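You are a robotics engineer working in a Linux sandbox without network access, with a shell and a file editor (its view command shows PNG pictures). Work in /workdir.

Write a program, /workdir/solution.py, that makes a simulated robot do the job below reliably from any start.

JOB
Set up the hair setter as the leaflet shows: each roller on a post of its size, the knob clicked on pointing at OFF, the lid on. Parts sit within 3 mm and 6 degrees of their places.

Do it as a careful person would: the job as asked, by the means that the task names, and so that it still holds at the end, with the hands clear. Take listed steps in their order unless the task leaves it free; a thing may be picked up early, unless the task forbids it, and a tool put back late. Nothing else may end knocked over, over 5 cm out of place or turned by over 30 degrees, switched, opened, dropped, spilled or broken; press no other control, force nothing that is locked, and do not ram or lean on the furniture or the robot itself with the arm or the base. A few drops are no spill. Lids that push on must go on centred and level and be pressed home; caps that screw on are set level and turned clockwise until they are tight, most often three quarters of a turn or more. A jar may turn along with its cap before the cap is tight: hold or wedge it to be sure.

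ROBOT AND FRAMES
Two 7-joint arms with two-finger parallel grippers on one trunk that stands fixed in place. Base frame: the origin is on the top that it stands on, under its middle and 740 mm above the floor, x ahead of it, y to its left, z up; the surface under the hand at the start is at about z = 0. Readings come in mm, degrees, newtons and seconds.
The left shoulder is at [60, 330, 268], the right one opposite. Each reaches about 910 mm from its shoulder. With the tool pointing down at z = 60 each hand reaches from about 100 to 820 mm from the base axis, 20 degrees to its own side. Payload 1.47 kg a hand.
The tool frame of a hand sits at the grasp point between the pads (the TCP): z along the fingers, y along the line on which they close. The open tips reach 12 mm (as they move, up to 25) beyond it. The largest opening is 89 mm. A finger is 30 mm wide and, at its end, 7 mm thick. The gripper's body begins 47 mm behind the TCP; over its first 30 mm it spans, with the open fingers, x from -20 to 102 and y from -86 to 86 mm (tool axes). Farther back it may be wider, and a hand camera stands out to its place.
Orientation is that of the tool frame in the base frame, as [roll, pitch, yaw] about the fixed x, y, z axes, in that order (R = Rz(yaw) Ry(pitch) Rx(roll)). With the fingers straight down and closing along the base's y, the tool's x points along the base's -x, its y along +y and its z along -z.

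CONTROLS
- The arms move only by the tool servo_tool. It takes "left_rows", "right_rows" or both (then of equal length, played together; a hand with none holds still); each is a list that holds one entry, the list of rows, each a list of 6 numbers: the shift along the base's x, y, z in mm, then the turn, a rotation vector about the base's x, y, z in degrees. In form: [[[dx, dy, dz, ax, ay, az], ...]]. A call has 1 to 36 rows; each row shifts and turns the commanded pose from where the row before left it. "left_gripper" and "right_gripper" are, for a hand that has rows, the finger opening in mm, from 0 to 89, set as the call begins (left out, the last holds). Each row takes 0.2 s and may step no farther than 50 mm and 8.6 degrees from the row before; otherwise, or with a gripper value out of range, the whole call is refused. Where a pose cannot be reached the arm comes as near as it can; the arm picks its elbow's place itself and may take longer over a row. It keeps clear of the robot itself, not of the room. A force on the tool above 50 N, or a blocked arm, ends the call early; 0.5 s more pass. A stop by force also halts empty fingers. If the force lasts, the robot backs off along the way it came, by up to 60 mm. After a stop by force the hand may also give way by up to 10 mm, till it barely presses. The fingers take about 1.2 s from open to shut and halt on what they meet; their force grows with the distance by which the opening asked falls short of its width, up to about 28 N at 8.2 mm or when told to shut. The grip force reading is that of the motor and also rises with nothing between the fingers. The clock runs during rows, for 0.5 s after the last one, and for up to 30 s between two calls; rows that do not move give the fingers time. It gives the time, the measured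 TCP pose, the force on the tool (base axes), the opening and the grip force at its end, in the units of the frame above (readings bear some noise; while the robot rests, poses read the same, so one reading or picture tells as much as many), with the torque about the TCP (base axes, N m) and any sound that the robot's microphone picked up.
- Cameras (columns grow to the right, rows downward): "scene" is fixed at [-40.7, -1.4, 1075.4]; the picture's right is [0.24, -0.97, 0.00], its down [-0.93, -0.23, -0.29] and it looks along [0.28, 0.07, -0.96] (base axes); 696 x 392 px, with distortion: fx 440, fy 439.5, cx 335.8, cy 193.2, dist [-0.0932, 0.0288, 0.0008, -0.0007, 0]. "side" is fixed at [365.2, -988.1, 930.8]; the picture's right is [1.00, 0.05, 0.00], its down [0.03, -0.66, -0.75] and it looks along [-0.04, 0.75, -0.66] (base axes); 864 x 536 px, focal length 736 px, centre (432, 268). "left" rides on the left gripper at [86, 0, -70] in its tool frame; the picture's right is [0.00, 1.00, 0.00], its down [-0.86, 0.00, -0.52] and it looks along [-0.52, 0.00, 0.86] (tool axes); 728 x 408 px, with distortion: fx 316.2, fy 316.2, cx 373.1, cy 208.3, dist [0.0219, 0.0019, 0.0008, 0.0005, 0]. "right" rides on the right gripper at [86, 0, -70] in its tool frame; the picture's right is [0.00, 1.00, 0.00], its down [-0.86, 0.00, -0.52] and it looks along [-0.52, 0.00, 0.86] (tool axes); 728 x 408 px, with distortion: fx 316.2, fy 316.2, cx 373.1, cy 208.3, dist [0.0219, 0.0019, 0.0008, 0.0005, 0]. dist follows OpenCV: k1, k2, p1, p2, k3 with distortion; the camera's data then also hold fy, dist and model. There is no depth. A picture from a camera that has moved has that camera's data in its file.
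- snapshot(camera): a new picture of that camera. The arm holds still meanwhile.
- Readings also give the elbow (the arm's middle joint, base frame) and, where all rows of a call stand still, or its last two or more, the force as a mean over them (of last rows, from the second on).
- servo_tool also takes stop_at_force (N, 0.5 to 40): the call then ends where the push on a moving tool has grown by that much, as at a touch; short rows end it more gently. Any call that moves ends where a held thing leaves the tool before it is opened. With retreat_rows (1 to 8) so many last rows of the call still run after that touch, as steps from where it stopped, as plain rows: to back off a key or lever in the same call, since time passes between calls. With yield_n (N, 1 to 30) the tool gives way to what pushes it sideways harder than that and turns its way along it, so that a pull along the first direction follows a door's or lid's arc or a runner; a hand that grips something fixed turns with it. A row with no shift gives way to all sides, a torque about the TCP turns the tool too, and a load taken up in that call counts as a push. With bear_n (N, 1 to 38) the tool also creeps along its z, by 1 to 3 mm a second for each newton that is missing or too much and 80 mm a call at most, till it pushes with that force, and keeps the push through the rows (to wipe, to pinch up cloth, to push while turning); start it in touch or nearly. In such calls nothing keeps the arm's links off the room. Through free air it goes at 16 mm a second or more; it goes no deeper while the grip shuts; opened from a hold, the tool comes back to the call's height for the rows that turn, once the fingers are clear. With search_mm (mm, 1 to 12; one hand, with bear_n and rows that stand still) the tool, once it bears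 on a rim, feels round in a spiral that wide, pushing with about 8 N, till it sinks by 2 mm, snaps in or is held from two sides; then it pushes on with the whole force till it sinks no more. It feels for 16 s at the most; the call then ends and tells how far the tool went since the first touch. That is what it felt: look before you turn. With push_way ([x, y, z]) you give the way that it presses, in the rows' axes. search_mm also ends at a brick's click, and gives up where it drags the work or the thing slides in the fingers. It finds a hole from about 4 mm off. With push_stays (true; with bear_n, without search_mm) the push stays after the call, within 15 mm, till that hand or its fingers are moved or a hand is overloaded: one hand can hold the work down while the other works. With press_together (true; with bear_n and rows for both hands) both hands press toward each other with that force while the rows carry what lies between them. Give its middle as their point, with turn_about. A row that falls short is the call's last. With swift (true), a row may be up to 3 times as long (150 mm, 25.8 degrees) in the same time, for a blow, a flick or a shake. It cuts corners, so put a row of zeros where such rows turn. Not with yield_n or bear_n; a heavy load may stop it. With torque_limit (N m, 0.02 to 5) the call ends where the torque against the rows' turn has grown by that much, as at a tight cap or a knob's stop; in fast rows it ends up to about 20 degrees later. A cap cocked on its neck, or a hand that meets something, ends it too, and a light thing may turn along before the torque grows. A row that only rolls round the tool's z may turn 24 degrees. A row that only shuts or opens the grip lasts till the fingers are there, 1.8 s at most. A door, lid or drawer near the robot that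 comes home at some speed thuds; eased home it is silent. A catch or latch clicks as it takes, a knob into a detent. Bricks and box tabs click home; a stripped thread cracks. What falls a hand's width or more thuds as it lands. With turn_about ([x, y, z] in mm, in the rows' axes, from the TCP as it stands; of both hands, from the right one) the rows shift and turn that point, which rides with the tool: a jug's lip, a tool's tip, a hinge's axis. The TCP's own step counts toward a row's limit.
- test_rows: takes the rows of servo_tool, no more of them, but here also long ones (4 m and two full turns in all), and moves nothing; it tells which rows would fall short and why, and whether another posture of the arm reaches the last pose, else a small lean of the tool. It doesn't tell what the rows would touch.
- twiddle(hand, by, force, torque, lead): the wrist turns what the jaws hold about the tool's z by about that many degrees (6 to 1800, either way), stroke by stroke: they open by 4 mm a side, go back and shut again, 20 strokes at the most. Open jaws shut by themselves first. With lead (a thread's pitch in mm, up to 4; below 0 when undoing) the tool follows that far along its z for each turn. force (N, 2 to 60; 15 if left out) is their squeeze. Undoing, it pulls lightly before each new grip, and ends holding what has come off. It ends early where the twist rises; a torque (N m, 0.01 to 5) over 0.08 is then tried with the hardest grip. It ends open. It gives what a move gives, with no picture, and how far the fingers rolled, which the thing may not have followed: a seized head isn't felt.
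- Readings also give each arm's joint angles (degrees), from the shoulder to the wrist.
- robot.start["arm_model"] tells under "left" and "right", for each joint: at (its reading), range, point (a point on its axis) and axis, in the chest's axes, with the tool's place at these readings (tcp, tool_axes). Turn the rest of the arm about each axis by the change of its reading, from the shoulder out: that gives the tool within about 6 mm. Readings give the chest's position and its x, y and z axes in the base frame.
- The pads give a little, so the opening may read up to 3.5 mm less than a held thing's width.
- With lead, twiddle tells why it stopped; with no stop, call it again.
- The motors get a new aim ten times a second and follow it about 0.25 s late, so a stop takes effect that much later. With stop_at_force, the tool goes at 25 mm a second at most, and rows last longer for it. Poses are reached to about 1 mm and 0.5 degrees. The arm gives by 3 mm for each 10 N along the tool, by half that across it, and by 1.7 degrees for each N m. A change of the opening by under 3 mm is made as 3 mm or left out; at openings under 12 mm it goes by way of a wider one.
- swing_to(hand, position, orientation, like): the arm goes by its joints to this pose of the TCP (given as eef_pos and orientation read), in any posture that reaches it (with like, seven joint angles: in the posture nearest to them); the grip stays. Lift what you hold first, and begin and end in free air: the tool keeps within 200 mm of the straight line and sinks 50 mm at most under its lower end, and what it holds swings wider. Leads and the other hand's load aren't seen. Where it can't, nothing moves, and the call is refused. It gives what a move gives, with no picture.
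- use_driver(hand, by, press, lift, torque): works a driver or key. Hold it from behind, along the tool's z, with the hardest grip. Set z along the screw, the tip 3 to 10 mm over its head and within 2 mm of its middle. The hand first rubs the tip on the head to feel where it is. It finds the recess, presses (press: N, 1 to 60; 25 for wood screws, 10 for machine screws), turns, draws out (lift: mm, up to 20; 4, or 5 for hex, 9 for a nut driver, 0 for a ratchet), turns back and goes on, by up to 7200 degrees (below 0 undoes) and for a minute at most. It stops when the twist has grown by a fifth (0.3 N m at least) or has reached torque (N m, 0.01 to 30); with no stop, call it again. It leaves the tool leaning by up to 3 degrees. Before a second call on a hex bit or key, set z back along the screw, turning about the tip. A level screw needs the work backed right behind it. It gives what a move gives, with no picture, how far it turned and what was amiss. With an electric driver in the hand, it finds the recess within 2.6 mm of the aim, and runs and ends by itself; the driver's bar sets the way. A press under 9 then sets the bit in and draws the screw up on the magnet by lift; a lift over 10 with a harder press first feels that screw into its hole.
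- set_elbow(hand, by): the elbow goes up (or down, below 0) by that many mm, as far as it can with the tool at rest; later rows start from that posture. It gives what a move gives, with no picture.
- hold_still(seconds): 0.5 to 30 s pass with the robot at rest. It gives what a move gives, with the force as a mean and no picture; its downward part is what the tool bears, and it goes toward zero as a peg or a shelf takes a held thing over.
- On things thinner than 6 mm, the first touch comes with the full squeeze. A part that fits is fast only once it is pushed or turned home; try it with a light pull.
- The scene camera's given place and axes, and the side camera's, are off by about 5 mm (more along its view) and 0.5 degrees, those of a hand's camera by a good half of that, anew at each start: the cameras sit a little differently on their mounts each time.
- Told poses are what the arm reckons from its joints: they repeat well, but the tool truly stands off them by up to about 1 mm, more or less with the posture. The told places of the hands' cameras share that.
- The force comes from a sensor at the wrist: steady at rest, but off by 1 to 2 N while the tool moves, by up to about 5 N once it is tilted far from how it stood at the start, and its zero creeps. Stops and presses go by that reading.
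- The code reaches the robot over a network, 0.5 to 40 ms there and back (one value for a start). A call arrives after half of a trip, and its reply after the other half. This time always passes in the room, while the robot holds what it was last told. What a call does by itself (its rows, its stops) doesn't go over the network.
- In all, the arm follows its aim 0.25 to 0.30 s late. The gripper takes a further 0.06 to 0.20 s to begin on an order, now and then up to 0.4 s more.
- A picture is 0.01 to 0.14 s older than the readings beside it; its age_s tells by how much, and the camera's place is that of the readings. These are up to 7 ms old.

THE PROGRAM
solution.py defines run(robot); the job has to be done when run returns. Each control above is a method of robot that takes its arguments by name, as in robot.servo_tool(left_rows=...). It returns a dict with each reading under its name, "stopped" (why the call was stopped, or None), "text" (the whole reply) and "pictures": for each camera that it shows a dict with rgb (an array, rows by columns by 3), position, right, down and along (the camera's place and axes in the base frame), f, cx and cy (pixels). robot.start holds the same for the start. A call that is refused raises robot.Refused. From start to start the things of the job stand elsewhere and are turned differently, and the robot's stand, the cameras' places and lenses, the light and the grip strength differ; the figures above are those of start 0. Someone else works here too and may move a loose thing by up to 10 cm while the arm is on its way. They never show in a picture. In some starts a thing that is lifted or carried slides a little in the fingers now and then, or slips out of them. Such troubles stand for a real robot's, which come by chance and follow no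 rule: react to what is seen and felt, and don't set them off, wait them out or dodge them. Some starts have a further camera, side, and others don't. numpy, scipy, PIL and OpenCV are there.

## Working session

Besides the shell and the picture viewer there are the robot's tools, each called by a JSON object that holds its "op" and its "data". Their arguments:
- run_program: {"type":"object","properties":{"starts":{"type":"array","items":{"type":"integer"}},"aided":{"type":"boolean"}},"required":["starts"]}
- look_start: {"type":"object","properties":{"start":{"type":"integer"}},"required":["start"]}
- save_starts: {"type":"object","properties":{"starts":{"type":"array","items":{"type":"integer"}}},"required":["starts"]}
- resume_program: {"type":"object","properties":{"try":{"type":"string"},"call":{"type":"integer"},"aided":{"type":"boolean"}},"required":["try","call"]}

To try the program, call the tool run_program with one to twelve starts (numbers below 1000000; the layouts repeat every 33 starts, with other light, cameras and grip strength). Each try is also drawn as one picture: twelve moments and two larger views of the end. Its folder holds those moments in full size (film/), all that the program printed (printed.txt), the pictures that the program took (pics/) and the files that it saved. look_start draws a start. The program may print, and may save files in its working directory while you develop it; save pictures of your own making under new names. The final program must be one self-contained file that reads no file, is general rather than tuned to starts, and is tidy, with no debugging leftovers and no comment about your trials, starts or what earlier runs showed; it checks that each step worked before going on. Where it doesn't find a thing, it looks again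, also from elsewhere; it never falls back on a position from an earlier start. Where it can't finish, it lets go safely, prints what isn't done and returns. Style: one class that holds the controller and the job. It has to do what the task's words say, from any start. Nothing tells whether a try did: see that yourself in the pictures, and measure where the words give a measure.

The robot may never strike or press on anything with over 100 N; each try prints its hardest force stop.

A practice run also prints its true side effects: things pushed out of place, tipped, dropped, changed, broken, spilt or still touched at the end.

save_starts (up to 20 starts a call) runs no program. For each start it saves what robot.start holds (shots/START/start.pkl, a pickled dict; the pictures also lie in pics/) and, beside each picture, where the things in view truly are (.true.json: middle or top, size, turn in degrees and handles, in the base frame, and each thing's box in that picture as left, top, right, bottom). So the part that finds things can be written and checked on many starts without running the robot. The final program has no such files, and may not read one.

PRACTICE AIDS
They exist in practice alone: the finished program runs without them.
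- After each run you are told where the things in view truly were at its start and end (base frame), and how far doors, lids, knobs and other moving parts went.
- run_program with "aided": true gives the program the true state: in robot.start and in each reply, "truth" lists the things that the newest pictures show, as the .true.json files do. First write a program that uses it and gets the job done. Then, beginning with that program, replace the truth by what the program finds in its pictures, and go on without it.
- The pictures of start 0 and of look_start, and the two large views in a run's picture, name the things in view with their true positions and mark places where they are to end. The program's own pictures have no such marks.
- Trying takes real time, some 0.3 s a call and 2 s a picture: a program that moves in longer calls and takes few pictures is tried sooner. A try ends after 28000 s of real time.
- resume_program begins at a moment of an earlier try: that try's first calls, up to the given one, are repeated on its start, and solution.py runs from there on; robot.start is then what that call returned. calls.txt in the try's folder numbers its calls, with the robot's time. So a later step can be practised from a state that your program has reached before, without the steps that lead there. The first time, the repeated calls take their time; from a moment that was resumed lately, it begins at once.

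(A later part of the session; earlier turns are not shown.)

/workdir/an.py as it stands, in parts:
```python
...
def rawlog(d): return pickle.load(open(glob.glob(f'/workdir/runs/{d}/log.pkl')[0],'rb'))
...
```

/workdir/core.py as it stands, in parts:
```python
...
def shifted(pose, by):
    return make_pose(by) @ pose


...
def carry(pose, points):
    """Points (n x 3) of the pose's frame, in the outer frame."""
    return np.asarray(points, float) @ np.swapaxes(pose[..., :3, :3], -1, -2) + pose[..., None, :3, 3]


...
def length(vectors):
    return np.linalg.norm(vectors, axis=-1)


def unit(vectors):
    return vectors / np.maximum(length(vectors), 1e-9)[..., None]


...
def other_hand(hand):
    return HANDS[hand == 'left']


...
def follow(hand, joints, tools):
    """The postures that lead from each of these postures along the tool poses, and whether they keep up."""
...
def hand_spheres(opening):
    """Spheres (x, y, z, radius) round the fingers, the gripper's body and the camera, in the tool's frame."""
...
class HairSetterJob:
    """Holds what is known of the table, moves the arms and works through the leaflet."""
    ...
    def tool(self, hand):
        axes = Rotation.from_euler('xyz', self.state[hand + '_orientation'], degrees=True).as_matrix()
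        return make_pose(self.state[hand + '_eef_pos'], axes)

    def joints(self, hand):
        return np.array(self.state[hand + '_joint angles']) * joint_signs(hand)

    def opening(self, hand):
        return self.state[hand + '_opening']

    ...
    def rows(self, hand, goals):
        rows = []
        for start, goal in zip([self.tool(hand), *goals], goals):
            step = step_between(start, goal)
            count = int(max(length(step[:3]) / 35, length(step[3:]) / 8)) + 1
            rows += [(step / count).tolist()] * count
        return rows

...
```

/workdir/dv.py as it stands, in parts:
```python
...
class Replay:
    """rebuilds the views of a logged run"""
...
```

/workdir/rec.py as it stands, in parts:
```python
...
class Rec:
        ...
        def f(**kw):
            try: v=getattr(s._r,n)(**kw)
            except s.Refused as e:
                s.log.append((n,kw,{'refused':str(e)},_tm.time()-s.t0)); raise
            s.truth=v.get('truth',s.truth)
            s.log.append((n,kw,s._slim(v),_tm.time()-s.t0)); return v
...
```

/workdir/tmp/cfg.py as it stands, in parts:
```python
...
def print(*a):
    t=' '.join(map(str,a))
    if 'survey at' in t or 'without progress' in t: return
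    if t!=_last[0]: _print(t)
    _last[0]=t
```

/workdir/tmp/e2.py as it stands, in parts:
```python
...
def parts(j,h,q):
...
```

{"op": "run_program", "data": {"starts": [149,150,151,153,155,156,157,158,159,160,162,103], "aided": true}}

```text
start 149: the program ran to its end; ended at 481 s after 349 calls; force stops 0; side effects: none; picture: runs/019_start149/film.png
truly, at the start (base frame, mm): hair setter base middle [313.0, -25.0, 46.0], turned -1.0 degrees; large roller middle [417.0, 160.0, 31.0], turned 175.0 degrees; large roller middle [372.0, 420.0, 31.0], turned -74.0 degrees; large roller middle [206.0, 147.0, 31.0], turned 30.0 degrees; large roller middle [190.0, 266.0, 31.0], turned -77.0 degrees; medium roller middle [103.0, 148.0, 31.0], turned -176.0 degrees; medium roller middle [275.0, 160.0, 31.0], turned -144.0 degrees; medium roller middle [415.0, 255.0, 31.0], turned 175.0 degrees; medium roller middle [281.0, 459.0, 31.0], turned -173.0 degrees; small roller middle [315.0, 198.0, 31.0], turned -169.0 degrees; small roller middle [454.0, 330.0, 31.0], turned -91.0 degrees; small roller middle [345.0, 254.0, 31.0], turned -99.0 degrees; small roller middle [308.0, 107.0, 31.0], turned -150.0 degrees; clip holder middle [272.0, -243.0, 21.0], turned 31.0 degrees; setter lid middle [461.0, -298.0, 48.0], turned -90.0 degrees; heat knob middle [212.0, -362.0, 9.0], turned -155.0 degrees
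truly, at the end (base frame, mm): hair setter base middle [313.0, -25.0, 46.0], turned -1.0 degrees; large roller middle [301.0, 19.0, 73.0], turned 172.0 degrees; large roller middle [255.0, 19.0, 73.0], turned -120.0 degrees; large roller middle [347.0, 18.0, 73.0], turned 14.0 degrees; large roller middle [209.0, 20.0, 73.0], turned -48.0 degrees; medium roller middle [209.0, -27.0, 73.0], turned 137.0 degrees; medium roller middle [254.0, -27.0, 73.0], turned -114.0 degrees; medium roller middle [347.0, -28.0, 73.0], turned 144.0 degrees; medium roller middle [301.0, -28.0, 73.0], turned 168.0 degrees; small roller middle [208.0, -69.0, 73.0], turned 136.0 degrees; small roller middle [299.0, -70.0, 73.0], turned 159.0 degrees; small roller middle [346.0, -70.0, 73.0], turned -145.0 degrees; small roller middle [254.0, -69.0, 73.0], turned 163.0 degrees; clip holder middle [417.0, 13.0, 63.0], turned -1.0 degrees; setter lid middle [278.0, -24.0, 90.0], turned -1.0 degrees; heat knob middle [416.0, -67.0, 52.0], turned -1.0 degrees
Looking again: a large roller is not where it was.
  survey at 91 60.3
t 481.3 real 619

start 150: the program ran to its end; ended at 457 s after 332 calls; force stops 0; side effects: none; picture: runs/019_start150/film.png
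truly, at the start (base frame, mm): hair setter base middle [308.0, -101.0, 46.0], turned -96.0 degrees; large roller middle [410.0, 170.0, 31.0], turned -84.0 degrees; large roller middle [536.0, 319.0, 31.0], turned -69.0 degrees; large roller middle [161.0, 138.0, 31.0], turned -71.0 degrees; large roller middle [176.0, 266.0, 31.0], turned -105.0 degrees; medium roller middle [234.0, 231.0, 31.0], turned -119.0 degrees; medium roller middle [338.0, 148.0, 31.0], turned -148.0 degrees; medium roller middle [401.0, 244.0, 31.0], turned -139.0 degrees; medium roller middle [276.0, 325.0, 31.0], turned 44.0 degrees; small roller middle [338.0, 89.0, 31.0], turned 133.0 degrees; small roller middle [480.0, 211.0, 31.0], turned -115.0 degrees; small roller middle [252.0, 120.0, 31.0], turned 111.0 degrees; small roller middle [386.0, 96.0, 31.0], turned 72.0 degrees; clip holder middle [142.0, -101.0, 21.0], turned 134.0 degrees; setter lid middle [440.0, -409.0, 48.0], turned -111.0 degrees; heat knob middle [233.0, -333.0, 9.0], turned 104.0 degrees
truly, at the end (base frame, mm): hair setter base middle [308.0, -101.0, 46.0], turned -96.0 degrees; large roller middle [364.0, -2.0, 73.0], turned -121.0 degrees; large roller middle [359.0, -48.0, 73.0], turned -132.0 degrees; large roller middle [353.0, -93.0, 73.0], turned -123.0 degrees; large roller middle [348.0, -139.0, 73.0], turned -172.0 degrees; medium roller middle [306.0, -88.0, 73.0], turned -140.0 degrees; medium roller middle [317.0, 3.0, 73.0], turned -155.0 degrees; medium roller middle [312.0, -43.0, 73.0], turned -159.0 degrees; medium roller middle [300.0, -134.0, 73.0], turned -70.0 degrees; small roller middle [275.0, 8.0, 73.0], turned 126.0 degrees; small roller middle [260.0, -130.0, 73.0], turned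 149.0 degrees; small roller middle [264.0, -84.0, 73.0], turned 104.0 degrees; small roller middle [270.0, -38.0, 73.0], turned 36.0 degrees; clip holder middle [336.0, -208.0, 63.0], turned -97.0 degrees; setter lid middle [313.0, -65.0, 90.0], turned -96.0 degrees; heat knob middle [256.0, -199.0, 52.0], turned -97.0 degrees
t 456.5 real 577

start 151: the program ran to its end; ended at 438 s after 324 calls; force stops 0; side effects: none; picture: runs/019_start151/film.png
truly, at the start (base frame, mm): hair setter base middle [312.0, -262.0, 46.0], turned -68.0 degrees; large roller middle [368.0, -26.0, 31.0], turned 43.0 degrees; large roller middle [496.0, 162.0, 31.0], turned 71.0 degrees; large roller middle [144.0, 34.0, 31.0], turned -104.0 degrees; large roller middle [124.0, 209.0, 31.0], turned -107.0 degrees; medium roller middle [351.0, 89.0, 31.0], turned 125.0 degrees; medium roller middle [303.0, -12.0, 31.0], turned -69.0 degrees; medium roller middle [239.0, 144.0, 31.0], turned -3.0 degrees; medium roller middle [393.0, 253.0, 31.0], turned 141.0 degrees; small roller middle [219.0, 69.0, 31.0], turned -74.0 degrees; small roller middle [416.0, 140.0, 31.0], turned 173.0 degrees; small roller middle [270.0, 52.0, 31.0], turned -153.0 degrees; small roller middle [332.0, 37.0, 31.0], turned -6.0 degrees; clip holder middle [120.0, -224.0, 21.0], turned 156.0 degrees; setter lid middle [361.0, -577.0, 48.0], turned -25.0 degrees; heat knob middle [174.0, -533.0, 9.0], turned -59.0 degrees
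truly, at the end (base frame, mm): hair setter base middle [312.0, -262.0, 46.0], turned -68.0 degrees; large roller middle [313.0, -149.0, 73.0], turned 35.0 degrees; large roller middle [331.0, -191.0, 73.0], turned 78.0 degrees; large roller middle [348.0, -234.0, 73.0], turned -157.0 degrees; large roller middle [365.0, -277.0, 73.0], turned -175.0 degrees; medium roller middle [322.0, -294.0, 73.0], turned 116.0 degrees; medium roller middle [270.0, -165.0, 73.0], turned -92.0 degrees; medium roller middle [288.0, -209.0, 73.0], turned 4.0 degrees; medium roller middle [304.0, -252.0, 73.0], turned 28.0 degrees; small roller middle [283.0, -310.0, 73.0], turned -157.0 degrees; small roller middle [248.0, -225.0, 73.0], turned 166.0 degrees; small roller middle [231.0, -181.0, 73.0], turned -131.0 degrees; small roller middle [266.0, -267.0, 73.0], turned -29.0 degrees; clip holder middle [387.0, -342.0, 63.0], turned -70.0 degrees; setter lid middle [299.0, -230.0, 90.0], turned 112.0 degrees; heat knob middle [313.0, -373.0, 52.0], turned -69.0 degrees
t 437.6 real 552

start 153: the program ran to its end; ended at 470 s after 349 calls; force stops 0; side effects: none; picture: runs/019_start153/film.png
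truly, at the start (base frame, mm): hair setter base middle [331.0, 297.0, 46.0], turned -173.0 degrees; large roller middle [432.0, 442.0, 31.0], turned -16.0 degrees; large roller middle [381.0, 685.0, 31.0], turned 91.0 degrees; large roller middle [231.0, 542.0, 31.0], turned -87.0 degrees; large roller middle [116.0, 613.0, 31.0], turned -97.0 degrees; medium roller middle [102.0, 482.0, 31.0], turned 172.0 degrees; medium roller middle [217.0, 444.0, 31.0], turned -105.0 degrees; medium roller middle [240.0, 642.0, 31.0], turned -77.0 degrees; medium roller middle [304.0, 684.0, 31.0], turned 19.0 degrees; small roller middle [187.0, 526.0, 31.0], turned -96.0 degrees; small roller middle [307.0, 593.0, 31.0], turned 45.0 degrees; small roller middle [345.0, 534.0, 31.0], turned -14.0 degrees; small roller middle [358.0, 465.0, 31.0], turned 114.0 degrees; clip holder middle [173.0, -152.0, 21.0], turned -110.0 degrees; setter lid middle [374.0, 49.0, 48.0], turned -4.0 degrees; heat knob middle [133.0, 32.0, 9.0], turned -48.0 degrees
truly, at the end (base frame, mm): hair setter base middle [331.0, 296.0, 46.0], turned -173.0 degrees; large roller middle [441.0, 265.0, 73.0], turned -24.0 degrees; large roller middle [395.0, 260.0, 73.0], turned 8.0 degrees; large roller middle [350.0, 255.0, 73.0], turned -125.0 degrees; large roller middle [303.0, 249.0, 73.0], turned -151.0 degrees; medium roller middle [344.0, 300.0, 73.0], turned 165.0 degrees; medium roller middle [435.0, 312.0, 73.0], turned -112.0 degrees; medium roller middle [298.0, 296.0, 73.0], turned -160.0 degrees; medium roller middle [390.0, 307.0, 73.0], turned 10.0 degrees; small roller middle [293.0, 337.0, 73.0], turned -148.0 degrees; small roller middle [385.0, 348.0, 73.0], turned -9.0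 degrees; small roller middle [339.0, 343.0, 73.0], turned -22.0 degrees; small roller middle [431.0, 353.0, 73.0], turned 106.0 degrees; clip holder middle [234.0, 244.0, 63.0], turned -174.0 degrees; setter lid middle [368.0, 301.0, 90.0], turned 7.0 degrees; heat knob middle [224.0, 324.0, 52.0], turned -172.0 degrees
  step without progress 512 ['knob']
t 470.1 real 621

start 155: the program ran to its end; ended at 442 s after 330 calls; force stops 0; side effects: none; picture: runs/019_start155/film.png
truly, at the start (base frame, mm): hair setter base middle [280.0, -33.0, 46.0], turned 26.0 degrees; large roller middle [521.0, 261.0, 31.0], turned 95.0 degrees; large roller middle [556.0, 322.0, 31.0], turned -12.0 degrees; large roller middle [121.0, 226.0, 31.0], turned 172.0 degrees; large roller middle [255.0, 384.0, 31.0], turned -83.0 degrees; medium roller middle [247.0, 274.0, 31.0], turned -101.0 degrees; medium roller middle [316.0, 160.0, 31.0], turned -126.0 degrees; medium roller middle [304.0, 287.0, 31.0], turned -102.0 degrees; medium roller middle [377.0, 488.0, 31.0], turned -131.0 degrees; small roller middle [254.0, 173.0, 31.0], turned -63.0 degrees; small roller middle [439.0, 316.0, 31.0], turned -12.0 degrees; small roller middle [341.0, 233.0, 31.0], turned 125.0 degrees; small roller middle [396.0, 168.0, 31.0], turned 80.0 degrees; clip holder middle [163.0, -460.0, 21.0], turned 127.0 degrees; setter lid middle [377.0, -370.0, 48.0], turned -117.0 degrees; heat knob middle [199.0, -258.0, 9.0], turned -46.0 degrees
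truly, at the end (base frame, mm): hair setter base middle [280.0, -33.0, 46.0], turned 26.0 degrees; large roller middle [249.0, 0.0, 73.0], turned 61.0 degrees; large roller middle [291.0, 20.0, 73.0], turned -31.0 degrees; large roller middle [167.0, -39.0, 73.0], turned 93.0 degrees; large roller middle [208.0, -19.0, 73.0], turned -87.0 degrees; medium roller middle [270.0, -42.0, 73.0], turned -45.0 degrees; medium roller middle [229.0, -62.0, 73.0], turned -175.0 degrees; medium roller middle [187.0, -81.0, 73.0], turned -62.0 degrees; medium roller middle [311.0, -21.0, 73.0], turned 180.0 degrees; small roller middle [330.0, -59.0, 73.0], turned -67.0 degrees; small roller middle [205.0, -120.0, 73.0], turned -121.0 degrees; small roller middle [289.0, -79.0, 73.0], turned 152.0 degrees; small roller middle [247.0, -99.0, 73.0], turned 30.0 degrees; clip holder middle [356.0, 49.0, 63.0], turned 26.0 degrees; setter lid middle [248.0, -48.0, 90.0], turned 25.0 degrees; heat knob middle [390.0, -24.0, 52.0], turned 23.0 degrees
t 442.4 real 573

start 156: the program ran to its end; ended at 446 s after 331 calls; force stops 0; side effects: none; picture: runs/019_start156/film.png
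truly, at the start (base frame, mm): hair setter base middle [330.0, -146.0, 46.0], turned -85.0 degrees; large roller middle [362.0, 160.0, 31.0], turned -174.0 degrees; large roller middle [421.0, 295.0, 31.0], turned -122.0 degrees; large roller middle [220.0, 89.0, 31.0], turned 90.0 degrees; large roller middle [90.0, 191.0, 31.0], turned -116.0 degrees; medium roller middle [172.0, 57.0, 31.0], turned -129.0 degrees; medium roller middle [386.0, 58.0, 31.0], turned 51.0 degrees; medium roller middle [261.0, 149.0, 31.0], turned -103.0 degrees; medium roller middle [357.0, 221.0, 31.0], turned -102.0 degrees; small roller middle [166.0, -6.0, 31.0], turned 55.0 degrees; small roller middle [308.0, 182.0, 31.0], turned 172.0 degrees; small roller middle [280.0, 86.0, 31.0], turned 118.0 degrees; small roller middle [457.0, 55.0, 31.0], turned 14.0 degrees; clip holder middle [299.0, -373.0, 21.0], turned 107.0 degrees; setter lid middle [455.0, -424.0, 48.0], turned -172.0 degrees; heat knob middle [196.0, -321.0, 9.0], turned 102.0 degrees
truly, at the end (base frame, mm): hair setter base middle [330.0, -146.0, 46.0], turned -85.0 degrees; large roller middle [364.0, -37.0, 73.0], turned 176.0 degrees; large roller middle [377.0, -174.0, 73.0], turned -116.0 degrees; large roller middle [369.0, -82.0, 73.0], turned 51.0 degrees; large roller middle [373.0, -128.0, 73.0], turned -171.0 degrees; medium roller middle [326.0, -132.0, 73.0], turned -139.0 degrees; medium roller middle [317.0, -41.0, 73.0], turned 56.0 degrees; medium roller middle [321.0, -87.0, 73.0], turned -113.0 degrees; medium roller middle [330.0, -179.0, 73.0], turned 159.0 degrees; small roller middle [276.0, -45.0, 73.0], turned 61.0 degrees; small roller middle [288.0, -182.0, 73.0], turned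 -168.0 degrees; small roller middle [284.0, -136.0, 73.0], turned 93.0 degrees; small roller middle [280.0, -91.0, 73.0], turned 35.0 degrees; clip holder middle [379.0, -245.0, 63.0], turned -83.0 degrees; setter lid middle [328.0, -110.0, 90.0], turned -85.0 degrees; heat knob middle [300.0, -252.0, 52.0], turned -84.0 degrees
t 446.3 real 565

start 157: the program ran to its end; ended at 493 s after 365 calls; force stops 0; side effects: none; picture: runs/019_start157/film.png
truly, at the start (base frame, mm): hair setter base middle [221.0, 38.0, 46.0], turned 83.0 degrees; large roller middle [409.0, 239.0, 31.0], turned -81.0 degrees; large roller middle [550.0, 383.0, 31.0], turned -69.0 degrees; large roller middle [282.0, 319.0, 31.0], turned -130.0 degrees; large roller middle [256.0, 434.0, 31.0], turned 37.0 degrees; medium roller middle [195.0, 409.0, 31.0], turned -62.0 degrees; medium roller middle [265.0, 237.0, 31.0], turned -70.0 degrees; medium roller middle [463.0, 392.0, 31.0], turned -119.0 degrees; medium roller middle [359.0, 457.0, 31.0], turned -2.0 degrees; small roller middle [212.0, 230.0, 31.0], turned 30.0 degrees; small roller middle [420.0, 308.0, 31.0], turned -158.0 degrees; small roller middle [352.0, 244.0, 31.0], turned -38.0 degrees; small roller middle [393.0, 45.0, 31.0], turned 17.0 degrees; clip holder middle [383.0, -35.0, 21.0], turned -140.0 degrees; setter lid middle [345.0, -348.0, 48.0], turned 23.0 degrees; heat knob middle [179.0, -281.0, 9.0], turned 6.0 degrees
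truly, at the end (base frame, mm): hair setter base middle [221.0, 38.0, 46.0], turned 83.0 degrees; large roller middle [181.0, 76.0, 73.0], turned -103.0 degrees; large roller middle [164.0, -61.0, 73.0], turned 167.0 degrees; large roller middle [175.0, 30.0, 73.0], turned -137.0 degrees; large roller middle [169.0, -16.0, 73.0], turned -75.0 degrees; medium roller middle [216.0, -21.0, 73.0], turned -55.0 degrees; medium roller middle [222.0, 25.0, 73.0], turned -78.0 degrees; medium roller middle [210.0, -67.0, 73.0], turned 128.0 degrees; medium roller middle [228.0, 70.0, 73.0], turned -24.0 degrees; small roller middle [252.0, -72.0, 73.0], turned -21.0 degrees; small roller middle [264.0, 19.0, 73.0], turned 179.0 degrees; small roller middle [270.0, 65.0, 73.0], turned -95.0 degrees; small roller middle [258.0, -27.0, 73.0], turned -20.0 degrees; clip holder middle [195.0, 145.0, 63.0], turned 90.0 degrees; setter lid middle [217.0, 2.0, 90.0], turned 83.0 degrees; heat knob middle [273.0, 135.0, 52.0], turned 83.0 degrees
  step without progress 516 ['knob']
t 493.4 real 627

start 158: the program ran to its end; ended at 572 s after 402 calls; force stops 0; side effects: none; picture: runs/019_start158/film.png
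truly, at the start (base frame, mm): hair setter base middle [288.0, -16.0, 46.0], turned -29.0 degrees; large roller middle [434.0, 160.0, 31.0], turned 117.0 degrees; large roller middle [454.0, 383.0, 31.0], turned -56.0 degrees; large roller middle [200.0, 268.0, 31.0], turned -136.0 degrees; large roller middle [395.0, 455.0, 31.0], turned -167.0 degrees; medium roller middle [275.0, 278.0, 31.0], turned -152.0 degrees; medium roller middle [379.0, 209.0, 31.0], turned -2.0 degrees; medium roller middle [382.0, 380.0, 31.0], turned -32.0 degrees; medium roller middle [361.0, 310.0, 31.0], turned -31.0 degrees; small roller middle [140.0, 172.0, 31.0], turned 133.0 degrees; small roller middle [565.0, 255.0, 31.0], turned 24.0 degrees; small roller middle [457.0, 268.0, 31.0], turned -138.0 degrees; small roller middle [357.0, 138.0, 31.0], turned 1.0 degrees; clip holder middle [152.0, -187.0, 21.0], turned -167.0 degrees; setter lid middle [388.0, -419.0, 48.0], turned 65.0 degrees; heat knob middle [273.0, -248.0, 9.0], turned -50.0 degrees
truly, at the end (base frame, mm): hair setter base middle [288.0, -16.0, 46.0], turned -29.0 degrees; large roller middle [219.0, 74.0, 73.0], turned 56.0 degrees; large roller middle [339.0, 6.0, 73.0], turned -146.0 degrees; large roller middle [299.0, 29.0, 73.0], turned 151.0 degrees; large roller middle [259.0, 51.0, 73.0], turned -74.0 degrees; medium roller middle [195.0, 33.0, 73.0], turned -138.0 degrees; medium roller middle [316.0, -34.0, 73.0], turned -2.0 degrees; medium roller middle [276.0, -12.0, 73.0], turned -166.0 degrees; medium roller middle [235.0, 10.0, 73.0], turned -48.0 degrees; small roller middle [215.0, -26.0, 73.0], turned 105.0 degrees; small roller middle [175.0, -4.0, 73.0], turned -82.0 degrees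; small roller middle [255.0, -49.0, 73.0], turned 166.0 degrees; small roller middle [295.0, -70.0, 73.0], turned 1.0 degrees; clip holder middle [398.0, -31.0, 63.0], turned -24.0 degrees; setter lid middle [258.0, 2.0, 90.0], turned 151.0 degrees; heat knob middle [359.0, -101.0, 52.0], turned -30.0 degrees
Looking again: the large roller has left the fingers.
  survey at 141 93.3
  step without progress 207 ['large']
  step without progress 230 ['large']
t 571.6 real 709

start 159: the program ran to its end; ended at 619 s after 430 calls; force stops 0; side effects: none; picture: runs/019_start159/film.png
truly, at the start (base frame, mm): hair setter base middle [291.0, -25.0, 46.0], turned -2.0 degrees; large roller middle [392.0, 233.0, 31.0], turned -18.0 degrees; large roller middle [565.0, 332.0, 31.0], turned -88.0 degrees; large roller middle [91.0, 186.0, 31.0], turned 8.0 degrees; large roller middle [271.0, 456.0, 31.0], turned -166.0 degrees; medium roller middle [265.0, 160.0, 31.0], turned 158.0 degrees; medium roller middle [358.0, 115.0, 31.0], turned -101.0 degrees; medium roller middle [267.0, 235.0, 31.0], turned 3.0 degrees; medium roller middle [316.0, 369.0, 31.0], turned 131.0 degrees; small roller middle [176.0, 169.0, 31.0], turned -121.0 degrees; small roller middle [422.0, 323.0, 31.0], turned 9.0 degrees; small roller middle [405.0, 100.0, 31.0], turned 133.0 degrees; small roller middle [457.0, 103.0, 31.0], turned 116.0 degrees; clip holder middle [163.0, -264.0, 21.0], turned 99.0 degrees; setter lid middle [362.0, -345.0, 48.0], turned -94.0 degrees; heat knob middle [251.0, -180.0, 9.0], turned -172.0 degrees
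truly, at the end (base frame, mm): hair setter base middle [291.0, -25.0, 46.0], turned -2.0 degrees; large roller middle [279.0, 19.0, 73.0], turned -125.0 degrees; large roller middle [326.0, 18.0, 73.0], turned -166.0 degrees; large roller middle [188.0, 22.0, 73.0], turned 81.0 degrees; large roller middle [234.0, 21.0, 73.0], turned 147.0 degrees; medium roller middle [278.0, -28.0, 73.0], turned 126.0 degrees; medium roller middle [186.0, -25.0, 73.0], turned -164.0 degrees; medium roller middle [324.0, -29.0, 73.0], turned 16.0 degrees; medium roller middle [233.0, -27.0, 73.0], turned 9.0 degrees; small roller middle [231.0, -68.0, 73.0], turned 163.0 degrees; small roller middle [323.0, -71.0, 73.0], turned 7.0 degrees; small roller middle [185.0, -67.0, 73.0], turned 87.0 degrees; small roller middle [277.0, -69.0, 73.0], turned -46.0 degrees; clip holder middle [396.0, 12.0, 63.0], turned -2.0 degrees; setter lid middle [256.0, -23.0, 90.0], turned -2.0 degrees; heat knob middle [393.0, -68.0, 52.0], turned -3.0 degrees
Looking again: a large roller is not where it was.
  survey at 51 35.5
Looking again: the small roller has left the fingers.
  survey at 436 338.6
  step without progress 486 ['small']
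  step without progress 508 ['small']
t 619.1 real 749

start 160: the program ran to its end; ended at 562 s after 400 calls; force stops 0; side effects: none; picture: runs/019_start160/film.png
truly, at the start (base frame, mm): hair setter base middle [355.0, -111.0, 46.0], turned -6.0 degrees; large roller middle [435.0, 126.0, 31.0], turned -81.0 degrees; large roller middle [236.0, 243.0, 31.0], turned 10.0 degrees; large roller middle [103.0, 19.0, 31.0], turned -133.0 degrees; large roller middle [217.0, 300.0, 31.0], turned 153.0 degrees; medium roller middle [94.0, 125.0, 31.0], turned 77.0 degrees; medium roller middle [305.0, 37.0, 31.0], turned 99.0 degrees; medium roller middle [253.0, 139.0, 31.0], turned -175.0 degrees; medium roller middle [283.0, 314.0, 31.0], turned -151.0 degrees; small roller middle [159.0, -3.0, 31.0], turned -8.0 degrees; small roller middle [372.0, 195.0, 31.0], turned -157.0 degrees; small roller middle [308.0, 151.0, 31.0], turned -95.0 degrees; small roller middle [353.0, 70.0, 31.0], turned -85.0 degrees; clip holder middle [115.0, -439.0, 21.0], turned 150.0 degrees; setter lid middle [343.0, -395.0, 48.0], turned 107.0 degrees; heat knob middle [356.0, -582.0, 9.0], turned -127.0 degrees
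truly, at the end (base frame, mm): hair setter base middle [355.0, -111.0, 46.0], turned -6.0 degrees; large roller middle [346.0, -67.0, 73.0], turned -105.0 degrees; large roller middle [393.0, -70.0, 73.0], turned 20.0 degrees; large roller middle [255.0, -57.0, 73.0], turned -139.0 degrees; large roller middle [301.0, -62.0, 73.0], turned 72.0 degrees; medium roller middle [297.0, -109.0, 73.0], turned -5.0 degrees; medium roller middle [250.0, -105.0, 73.0], turned 122.0 degrees; medium roller middle [342.0, -113.0, 73.0], turned 179.0 degrees; medium roller middle [388.0, -118.0, 73.0], turned -142.0 degrees; small roller middle [246.0, -146.0, 73.0], turned 1.0 degrees; small roller middle [338.0, -155.0, 73.0], turned -135.0 degrees; small roller middle [292.0, -150.0, 73.0], turned -160.0 degrees; small roller middle [384.0, -159.0, 73.0], turned -105.0 degrees; clip holder middle [462.0, -81.0, 63.0], turned -7.0 degrees; setter lid middle [320.0, -107.0, 90.0], turned 174.0 degrees; heat knob middle [454.0, -161.0, 52.0], turned -5.0 degrees
Looking again: the large roller has left the fingers.
  survey at 56 45.2
  step without progress 127 ['large']
Looking again: a lid is not where it was.
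  survey at 652 510.6
t 562.0 real 676

start 162: the program ran to its end; ended at 456 s after 328 calls; force stops 0; side effects: none; picture: runs/019_start162/film.png
truly, at the start (base frame, mm): hair setter base middle [388.0, -57.0, 46.0], turned 95.0 degrees; large roller middle [575.0, 251.0, 31.0], turned 56.0 degrees; large roller middle [462.0, 429.0, 31.0], turned 143.0 degrees; large roller middle [162.0, 168.0, 31.0], turned -128.0 degrees; large roller middle [417.0, 341.0, 31.0], turned -29.0 degrees; medium roller middle [415.0, 233.0, 31.0], turned -57.0 degrees; medium roller middle [327.0, 164.0, 31.0], turned 31.0 degrees; medium roller middle [333.0, 418.0, 31.0], turned 134.0 degrees; medium roller middle [259.0, 530.0, 31.0], turned -20.0 degrees; small roller middle [185.0, 216.0, 31.0], turned -101.0 degrees; small roller middle [401.0, 286.0, 31.0], turned -50.0 degrees; small roller middle [409.0, 131.0, 31.0], turned -107.0 degrees; small roller middle [479.0, 133.0, 31.0], turned 179.0 degrees; clip holder middle [103.0, -51.0, 21.0], turned 109.0 degrees; setter lid middle [525.0, -389.0, 48.0], turned -151.0 degrees; heat knob middle [350.0, -290.0, 9.0], turned -103.0 degrees
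truly, at the end (base frame, mm): hair setter base middle [388.0, -57.0, 46.0], turned 95.0 degrees; large roller middle [345.0, -74.0, 73.0], turned 32.0 degrees; large roller middle [350.0, -120.0, 73.0], turned 119.0 degrees; large roller middle [353.0, -166.0, 73.0], turned -138.0 degrees; large roller middle [342.0, -28.0, 73.0], turned -69.0 degrees; medium roller middle [388.0, -24.0, 73.0], turned -97.0 degrees; medium roller middle [396.0, -116.0, 73.0], turned -39.0 degrees; medium roller middle [400.0, -162.0, 73.0], turned -13.0 degrees; medium roller middle [393.0, -70.0, 73.0], turned -31.0 degrees; small roller middle [442.0, -158.0, 73.0], turned -126.0 degrees; small roller middle [434.0, -66.0, 73.0], turned -120.0 degrees; small roller middle [438.0, -112.0, 73.0], turned -119.0 degrees; small roller middle [430.0, -20.0, 73.0], turned 140.0 degrees; clip holder middle [340.0, 43.0, 63.0], turned 98.0 degrees; setter lid middle [392.0, -93.0, 90.0], turned -85.0 degrees; heat knob middle [419.0, 49.0, 52.0], turned 94.0 degrees
t 456.1 real 565

start 103: the program ran to its end; ended at 853 s after 598 calls; force stops 0; side effects: none; picture: runs/019_start103/film.png
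truly, at the start (base frame, mm): hair setter base middle [243.0, 6.0, 46.0], turned 170.0 degrees; large roller middle [444.0, 311.0, 31.0], turned -157.0 degrees; large roller middle [472.0, 396.0, 31.0], turned -83.0 degrees; large roller middle [349.0, 182.0, 31.0], turned -54.0 degrees; large roller middle [241.0, 418.0, 31.0], turned 56.0 degrees; medium roller middle [113.0, 258.0, 31.0], turned 39.0 degrees; medium roller middle [336.0, 248.0, 31.0], turned -47.0 degrees; medium roller middle [249.0, 284.0, 31.0], turned -63.0 degrees; medium roller middle [341.0, 488.0, 31.0], turned 111.0 degrees; small roller middle [197.0, 176.0, 31.0], turned 11.0 degrees; small roller middle [411.0, 218.0, 31.0], turned 147.0 degrees; small roller middle [314.0, 319.0, 31.0], turned -96.0 degrees; small roller middle [452.0, 120.0, 31.0], turned -20.0 degrees; clip holder middle [181.0, -151.0, 21.0], turned -86.0 degrees; setter lid middle [382.0, -406.0, 48.0], turned -132.0 degrees; heat knob middle [272.0, -239.0, 9.0], turned -89.0 degrees
truly, at the end (base frame, mm): hair setter base middle [243.0, 6.0, 46.0], turned 170.0 degrees; large roller middle [294.0, -48.0, 73.0], turned 103.0 degrees; large roller middle [203.0, -32.0, 73.0], turned -138.0 degrees; large roller middle [339.0, -55.0, 73.0], turned -80.0 degrees; large roller middle [249.0, -40.0, 73.0], turned 16.0 degrees; medium roller middle [211.0, 14.0, 73.0], turned -179.0 degrees; medium roller middle [347.0, -9.0, 73.0], turned -58.0 degrees; medium roller middle [302.0, -1.0, 73.0], turned -88.0 degrees; medium roller middle [257.0, 7.0, 73.0], turned 41.0 degrees; small roller middle [354.0, 32.0, 73.0], turned 1.0 degrees; small roller middle [263.0, 48.0, 73.0], turned 137.0 degrees; small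 roller middle [218.0, 56.0, 73.0], turned -120.0 degrees; small roller middle [309.0, 41.0, 73.0], turned -30.0 degrees; clip holder middle [134.0, -16.0, 63.0], turned 172.0 degrees; setter lid middle [278.0, 0.0, 90.0], turned -10.0 degrees; heat knob middle [148.0, 63.0, 52.0], turned 168.0 degrees
Looking again: the fingers have no room round a medium roller.
  survey at 341 235.4
Looking again: the fingers have no room round a medium roller.
  survey at 412 306.1
Looking again: the fingers have no room round a medium roller.
  survey at 484 382.9
Looking again: the fingers have no room round a medium roller.
  survey at 554 455.0
Looking again: the small roller has left the fingers.
  survey at 760 639.3
  step without progress 805 ['small']
Looking again: a lid is not where it was.
  survey at 920 800.3
t 852.9 real 947
```

```bash
cd /workdir; cat > tmp/e6.py <<'E'
import sys,re; sys.path.insert(0,'/workdir'); sys.path.insert(0,'/workdir/tmp')
from e2 import *
for d in sys.argv[1:2]:
    L=rawlog(d); j=HairSetterJob(Replay(L))
    for i,(n,a,v,_) in enumerate(L):
        if n=='test_rows' and int(sys.argv[2])<i<int(sys.argv[3]):
            h='left' if 'left_rows' in a else 'right'; rows=np.array(a[h+'_rows'][0]); m=re.search(r'row (\d+): (.*)short by ([\d.]+)',v['text'])
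            k,w,s=m.groups() if m else (len(rows),'OK',0)
            T=shifted(j.tool(h),rows[:int(k),:3].sum(0)-unit(rows[int(k)-1,:3])*float(s)); q=follow(h,j.joints(h)[None],[T,T])[0][0,-1]
            print(i,h[0],len(rows),k,w[-16:],s,T[:3,3].round(),T[:3,2],q.round(),parts(j,h,q))
        if 'left_eef_pos' in v: j.state=v
E
python tmp/e6.py 019_start103 300 660; cat an.py; python an.py 019_start153 490 530
```

```text
316 r 6 5 e robot's body;  14.0 [142. 251. 103.] [-0.49  0.14 -0.86] [72. 32.  0. 98. 36. 58. 65.] L7oth2:26 T1L7:49 T0L7:139 T2L2:148
326 l 6 6 e robot's body;  10.0 [117. 245.  73.] [-0.13  0.48 -0.87] [-65. -34.  -2. 175.   4.  69.   7.] T1L7:37 self4:37 T5L7:101 T0L7:112
333 l 6 5 e robot's body;  14.0 [142. 251. 103.] [-0.48  0.13 -0.87] [-11. -40. -21. 170. -18.  79.   0.] self4:37 T1L7:48 T0L7:139 T2L2:148
340 l 6 6 e robot's body;  13.0 [117. 244.  76.] [-0.13  0.48 -0.87] [-85. -36.  23. 174.  17.  72.  -5.] T1L7:38 self4:38 T5L7:101 T0L7:114
386 r 6 5 e robot's body;  14.0 [142. 251. 103.] [-0.49  0.13 -0.86] [48. 35. 29. 99. 18. 52. 76.] L7oth2:26 T1L7:49 T0L7:139 T2L2:148
393 r 6 5 e robot's body;  14.0 [155. 259.  93.] [-0.71 -0.   -0.71] [65. 48.  2. 76. 39. 81. 51.] L7oth2:69 T1L7:71 T0L7:125 T2L2:148
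401 r 6 6 e robot's body;  30.0 [145. 250.  83.] [-0.69  0.18 -0.7 ] [29. 51. 49. 97. 12. 52. 74.] L7oth2:65 T1L7:75 T0L7:120 T2L2:148
411 l 6 5 e robot's body;  8.0 [106. 232.  97.] [ 0.13  0.49 -0.87] [-119.  -48.   38.  172.   30.   85.   -7.] self4:39 T1L7:41 T5L7:65 T6L7:84
455 l 6 6 e robot's body;  30.0 [145. 250.  83.] [-0.68  0.18 -0.71] [-26. -13.  -0. 162.  -9.  75.  -6.] self4:76 T1L7:76 T0L7:121 T2L2:148
466 r 6 5 e robot's body;  14.0 [142. 251. 103.] [-0.48  0.13 -0.87] [104.  40. -41.  95.  59.  72.  54.] L7oth2:25 T1L7:48 T7L2:72 T0L7:139
474 r 6 5 e robot's body;  14.0 [156. 259.  93.] [-0.71 -0.01 -0.71] [46. 52. 31. 77. 18. 75. 62.] L7oth2:69 T1L7:72 T0L7:125 T2L2:148
483 l 6 5 e robot's body;  14.0 [142. 251. 103.] [-0.48  0.13 -0.87] [-67. -49.  44. 171.  18.  79. -36.] self4:46 T1L7:48 T0L7:139 T2L2:148
527 l 6 5 e robot's body;  14.0 [156. 259.  93.] [-0.71 -0.   -0.71] [-55. -20.  42. 162.  -1.  76. -20.] T1L7:72 self4:75 T0L7:126 T2L2:148
537 r 6 5 e robot's body;  15.0 [143. 251. 104.] [-0.48  0.13 -0.87] [ 25.  52.  61.  99. -17.  52.  98.] L7oth2:25 T1L7:48 T0L7:140 T2L2:148
545 r 6 6 e robot's body;  30.0 [145. 250.  83.] [-0.68  0.17 -0.71] [65. 39.  3. 94. 48. 66. 53.] L7oth2:65 T1L7:75 T0L7:120 T2L2:148
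553 r 6 6 e robot's body;  20.0 [135. 245.  76.] [-0.61  0.35 -0.71] [  66.   32.    5.  108.   60.   51. -125.] L7oth2:17 T1L7:34 T0L7:118 T2L2:148
598 l 6 6 e robot's body;  11.0 [117. 245.  74.] [-0.13  0.48 -0.87] [-45. -37. -26. 175.  -9.  70.  18.] T1L7:37 self4:37 T5L7:101 T0L7:113
605 l 6 6 e robot's body;  8.0 [116. 242.  67.] [-0.19  0.68 -0.71] [-135.  -29.   74.  162.   27.   79.  161.] self4:25 T1L7:25 T5L7:100 T0L7:107
612 l 6 6 e robot's body;  20.0 [134. 245.  76.] [-0.61  0.35 -0.71] [-98. -23.  65. 162.  12.  75. 158.] self4:32 T1L7:33 T0L7:118 T2L2:148
623 r 6 6 OK 0 [119. 248.  62.] [-0.35  0.61 -0.71] [ 65.  27.  17. 120.  93.  21.  51.] L7oth2:53 T1L7:64 T7L4:98 T0L7:103
638 r 6 6 OK 0 [214.  35. 103.] [-0.12 -0.69 -0.71] [69. 32.  3. 98. -7. 95. -6.] L5oth2:91 T5L7:113 T1L5:134 T0L2:148
657 r 6 6 OK 0 [197. 177.  67.] [ 0.    0.01 -1.  ] [ 73.  23.   2. 116.  -1.  41. -14.] L7oth2:60 T1L7:77 T0L7:137 T5L7:144
"""an.py run [from to]: summary of fits, or a listing"""
from dv import *
import sys,glob
def rawlog(d): return pickle.load(open(glob.glob(f'/workdir/runs/{d}/log.pkl')[0],'rb'))
def near(tr,P,kind):
    c=[t for t in tr if (KIND.get(t['name'])==kind if kind else 'base' in t['name'])]
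    if not c: return None
    t=min(c,key=lambda t:length(tpose(t)[:3,3]-P[:3,3])); e=step_between(tpose(t),P); e[5]=0 if kind in ROLLERS else wrap(e[5]-90*(kind=='knob'),PARTS[kind].period if kind else 360); return e.round(1)
if __name__=='__main__':
  L=rawlog(sys.argv[1]); rng=range(*map(int,sys.argv[2:4])) if len(sys.argv)>2 else []; tr=[]; S={}; kind=None
  for i,(n,a,v,_) in enumerate(L):
    tr=v.get('truth',tr)
    if n=='note' and a['tag']=='fit':
        w=a['where']
        if w=='inspect' and a['main']: kind=a['kind']
        k=None if w=='fit_setter' else a['kind'] or kind
        e=near(tr,a['pose'],k)
        if w!='inspect' or a['main']:
            S.setdefault((w,k if k not in ROLLERS else 'roller'),[]).append((a['share'],a['count'],0 if e is None else length(e[:2]),i))
        if i in rng and (w!='inspect' or a['main'] or len(sys.argv)>4): print(i,'   ',w,k,'%.2f'%a['share'],a['count'],e)
    elif i in rng and n!='note':
        h=a.get('hand') or a.get('camera') or ('left' if 'left_rows' in a else 'right')
        if n in('snapshot','test_rows'): print(i,n) if n=='snapshot' else 0; continue
        if 'refused' in v: print(i,n,v); continue
        print(i,n[:5],h[0],v['t'],{k:x for k,x in a.items() if k in('stop_at_force','bear_n','yield_n','search_mm',h+'_gripper')} or '',v[h+'_eef_pos'],v[h+'_opening'],v[h+'_wrist_force'] if length(v[h+'_wrist_force'])>3 else '',(v['stopped'] or '')[28:75],*[l for l in v['text'].split('\n') if l.startswith('heard')])
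  if not rng:
    for k,r in S.items(): r=np.array(r); print(k,len(r),'share',np.percentile(r[:,0],(0,10,50)),'@',int(r[r[:,0].argmin(),3]),'count',r[:,1].min(),'err',np.percentile(r[:,2],(50,100)))
491 servo r 357.7 {'stop_at_force': 4} [137.5, 35.2, 31.3] 44.0  
492 servo r 359.3 {'right_gripper': 20.0} [137.4, 35.2, 31.4] 29.6  
493 servo r 361.4  [137.6, 34.6, 201.4] 29.6  
494 swing r 363.3  [207.3, -12.5, 636.7] 29.6  
495 swing r 366.0  [224.5, 319.4, 200.1] 29.6  
496 servo r 367.0  [225.2, 320.2, 200.1] 29.6  
497 snapshot
498     align None 1.00 57 [-141.8   23.5  168.4   -0.1    0.2   89.3]
499     fit_setter None 0.99 166 [-0.7 -2.3 -0.6 -0.3 -0.1 -0.4]
501 servo r 368.9  [223.6, 316.7, 103.7] 29.6  
502 snapshot
503     align None 1.00 57 [-143.6   20.4   71.7   -0.2    0.3   89.3]
504     fit_setter None 0.99 168 [-0.6 -1.3 -1.1 -0.3 -0.1 -0.3]
505 servo r 371.1 {'stop_at_force': 5} [223.8, 319.2, 82.2] 29.6  ): the force on the tool changed by as much as 
506 servo r 372.3 {'stop_at_force': 9, 'yield_n': 2} [223.5, 318.8, 75.9] 29.6  ): the force on the tool changed by as much as 
507 servo r 373.4 {'right_gripper': 36.0} [223.6, 318.8, 75.8] 35.5  
508 servo r 375.2  [223.9, 318.9, 200.4] 35.5  
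509 snapshot
510     fit_setter None 0.99 154 [-0.6 -2.3 -0.7 -0.3 -0.1 -0.4]
511     confirm knob 1.00 85 [-0.5 -1.9 -1.3  0.3  0.1  0.3]
513 servo r 377.9 {'right_gripper': 44.0} [223.9, 318.9, 200.1] 43.5  
514 swing r 379.9  [222.8, 323.2, 200.5] 43.5  
515 servo r 380.9  [224.2, 322.3, 199.2] 43.5  
516 snapshot
519 servo r 382.7  [225.4, 324.9, 107.4] 43.5  
520 snapshot
522 servo r 385.0 {'stop_at_force': 4} [225.1, 323.2, 72.4] 43.5  
523 servo r 386.5 {'right_gripper': 20.0} [225.2, 323.4, 72.6] 29.9  
524 servo r 388.1  [224.2, 324.3, 200.5] 29.9  
525 swing r 388.9  [224.1, 322.7, 200.4] 29.9  
526 servo r 389.9  [224.2, 322.8, 200.1] 29.9  
527 snapshot
528     align None 1.00 55 [-143.3   22.7  170.4   -0.1   -0.2   90.6]
529     fit_setter None 0.95 272 [ 1.1 -0.6 -0.1 -0.1 -0.2 -0.2]
```

```bash
cd /workdir; cat > tmp/e7.py <<'E'
import sys,re,glob; sys.path.insert(0,'/workdir'); sys.path.insert(0,'/workdir/tmp')
from e2 import *
R=[]
for p in sorted(glob.glob('runs/01[3-9]*/log.pkl')):
    d=p.split('/')[1]
    L=rawlog(d); j=HairSetterJob(Replay(L))
    for i,(n,a,v,_) in enumerate(L):
        if n=='test_rows':
            h='left' if 'left_rows' in a else 'right'; rows=np.array(a[h+'_rows'][0]); m=re.search(r'row (\d+): (.*)short by ([\d.]+)',v['text'])
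            k,w,s=m.groups() if m else (len(rows),'OK',0)
            T=shifted(j.tool(h),rows[:int(k),:3].sum(0)-unit(rows[int(k)-1,:3])*float(s)); q=follow(h,j.joints(h)[None],[T,T])[0][0,-1]
            R.append((d,i,h,w=='OK',T,q,j.opening(h),rows[int(k)-1,:3],float(s),j.joints(other_hand(h))))
        if 'left_eef_pos' in v: j.state=v
pickle.dump(R,open('tmp/tr.pkl','wb'))
out=[]
for d,i,h,ok,T,q,op,row,s,_ in R:
    g=[]
    for o in (op,89):
        sp=hand_spheres(o); P=carry(T,sp[:,:3]); c=np.array([60,330*np.sign(T[1,3])]); e=length(P[:,:2]-c)-sp[:,3]; f=e[:-15]; k=f.argmin(); g+=[f.min(),np.degrees(np.arctan2(*(P[k,:2]-c)[::-1])),P[k,2]]
    out.append((g[0],d,i,ok,np.round(g),round(e[-15:].min()),round(length(row)),s))
for r in sorted(out)[:40]: print(*r[1:])
E
python tmp/e7.py
```

```text
019_start103 326 False [ 73. -68.  62.  80. -85.  72.] 85 30 10.0
014_start6 641 False [ 74. -30.  99.  51. -34. 110.] 83 30 19.0
019_start103 598 False [ 74. -68.  62.  81. -86.  73.] 85 30 11.0
019_start103 411 False [ 74. -69.  86.  69. -88.  96.] 89 30 8.0
018_start103 419 False [ 74. -68.  64.  81. -85.  75.] 86 30 13.0
019_start103 605 False [ 74. -69.  62.  84. -86.  70.] 73 30 8.0
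019_start103 340 False [ 75. -68.  64.  81. -85.  75.] 86 30 13.0
019_start103 623 True [ 76. -70.  56.  91. -84.  64.] 112 30 0.0
014_start6 664 True [ 77. -40.  80.  59. -51.  91.] 74 30 0.0
018_start115 913 False [ 77.  12.  99.  61.  23. 110.] 88 30 19.0
014_start1 327 True [ 78. -64.  53.  91. -50.  63.] 84 30 0.0
014_start6 618 False [ 78. -17.  95.  56. -10. 106.] 92 30 16.0
014_start6 595 False [ 78. -17.  95.  57. -11. 106.] 92 30 16.0
017_start13 478 True [ 79. -24. 114.  64. -13. 125.] 92 30 0.0
014_start6 572 False [ 79. -15.  94.  58.  -9. 105.] 93 30 15.0
018_start115 809 False [ 79.  14.  95.  64.  26. 106.] 89 30 16.0
018_start115 947 False [ 79.  14.  95.  63.  25. 106.] 89 30 16.0
018_start115 844 False [ 80.  14.  95.  64.  25. 106.] 89 30 16.0
017_start3 600 True [ 80. -65.  53.  85. -81.  63.] 92 30 0.0
017_start13 1841 False [ 80. -16.  95.  61.  -7. 105.] 96 30 22.0
016_start3 657 True [ 80. -65.  53.  85. -81.  63.] 92 30 0.0
019_start158 245 True [ 80. -20. 116.  59. -17. 128.] 94 30 0.0
018_start114 943 True [81. 39. 76. 71. 25. 86.] 93 30 0.0
018_start115 879 False [ 81.  14.  93.  64.  24. 105.] 94 30 14.0
019_start103 612 False [ 82. -39.  70.  90. -23.  78.] 81 30 20.0
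019_start103 316 False [ 82. -37.  91.  82. -20. 102.] 97 30 14.0
019_start103 553 False [ 82. -38.  70.  90. -23.  79.] 82 30 20.0
019_start103 466 False [ 82. -37.  91.  82. -20. 101.] 96 30 14.0
019_start103 386 False [ 82. -37.  91.  82. -20. 102.] 97 30 14.0
019_start103 483 False [ 82. -37.  91.  82. -20. 101.] 96 30 14.0
019_start103 333 False [ 82. -37.  91.  82. -20. 101.] 96 30 14.0
019_start103 545 False [ 82. -37.  77.  85. -20.  86.] 123 30 30.0
019_start103 401 False [ 82. -37.  77.  85. -20.  86.] 123 30 30.0
019_start103 537 False [ 82. -37.  92.  82. -20. 102.] 96 30 15.0
019_start160 617 True [ 83. -72.  35.  77. -80.  41.] 100 30 0.0
018_start111 184 True [ 83. -52.  53.  94. -40.  63.] 90 30 0.0
019_start103 455 False [ 83. -37.  77.  85. -20.  85.] 124 30 30.0
019_start103 393 False [ 83. -33.  87.  81. -16.  95.] 119 30 14.0
019_start103 474 False [ 84. -33.  87.  81. -16.  95.] 120 30 14.0
019_start103 527 False [ 84. -33.  87.  81. -16.  96.] 120 30 14.0
```

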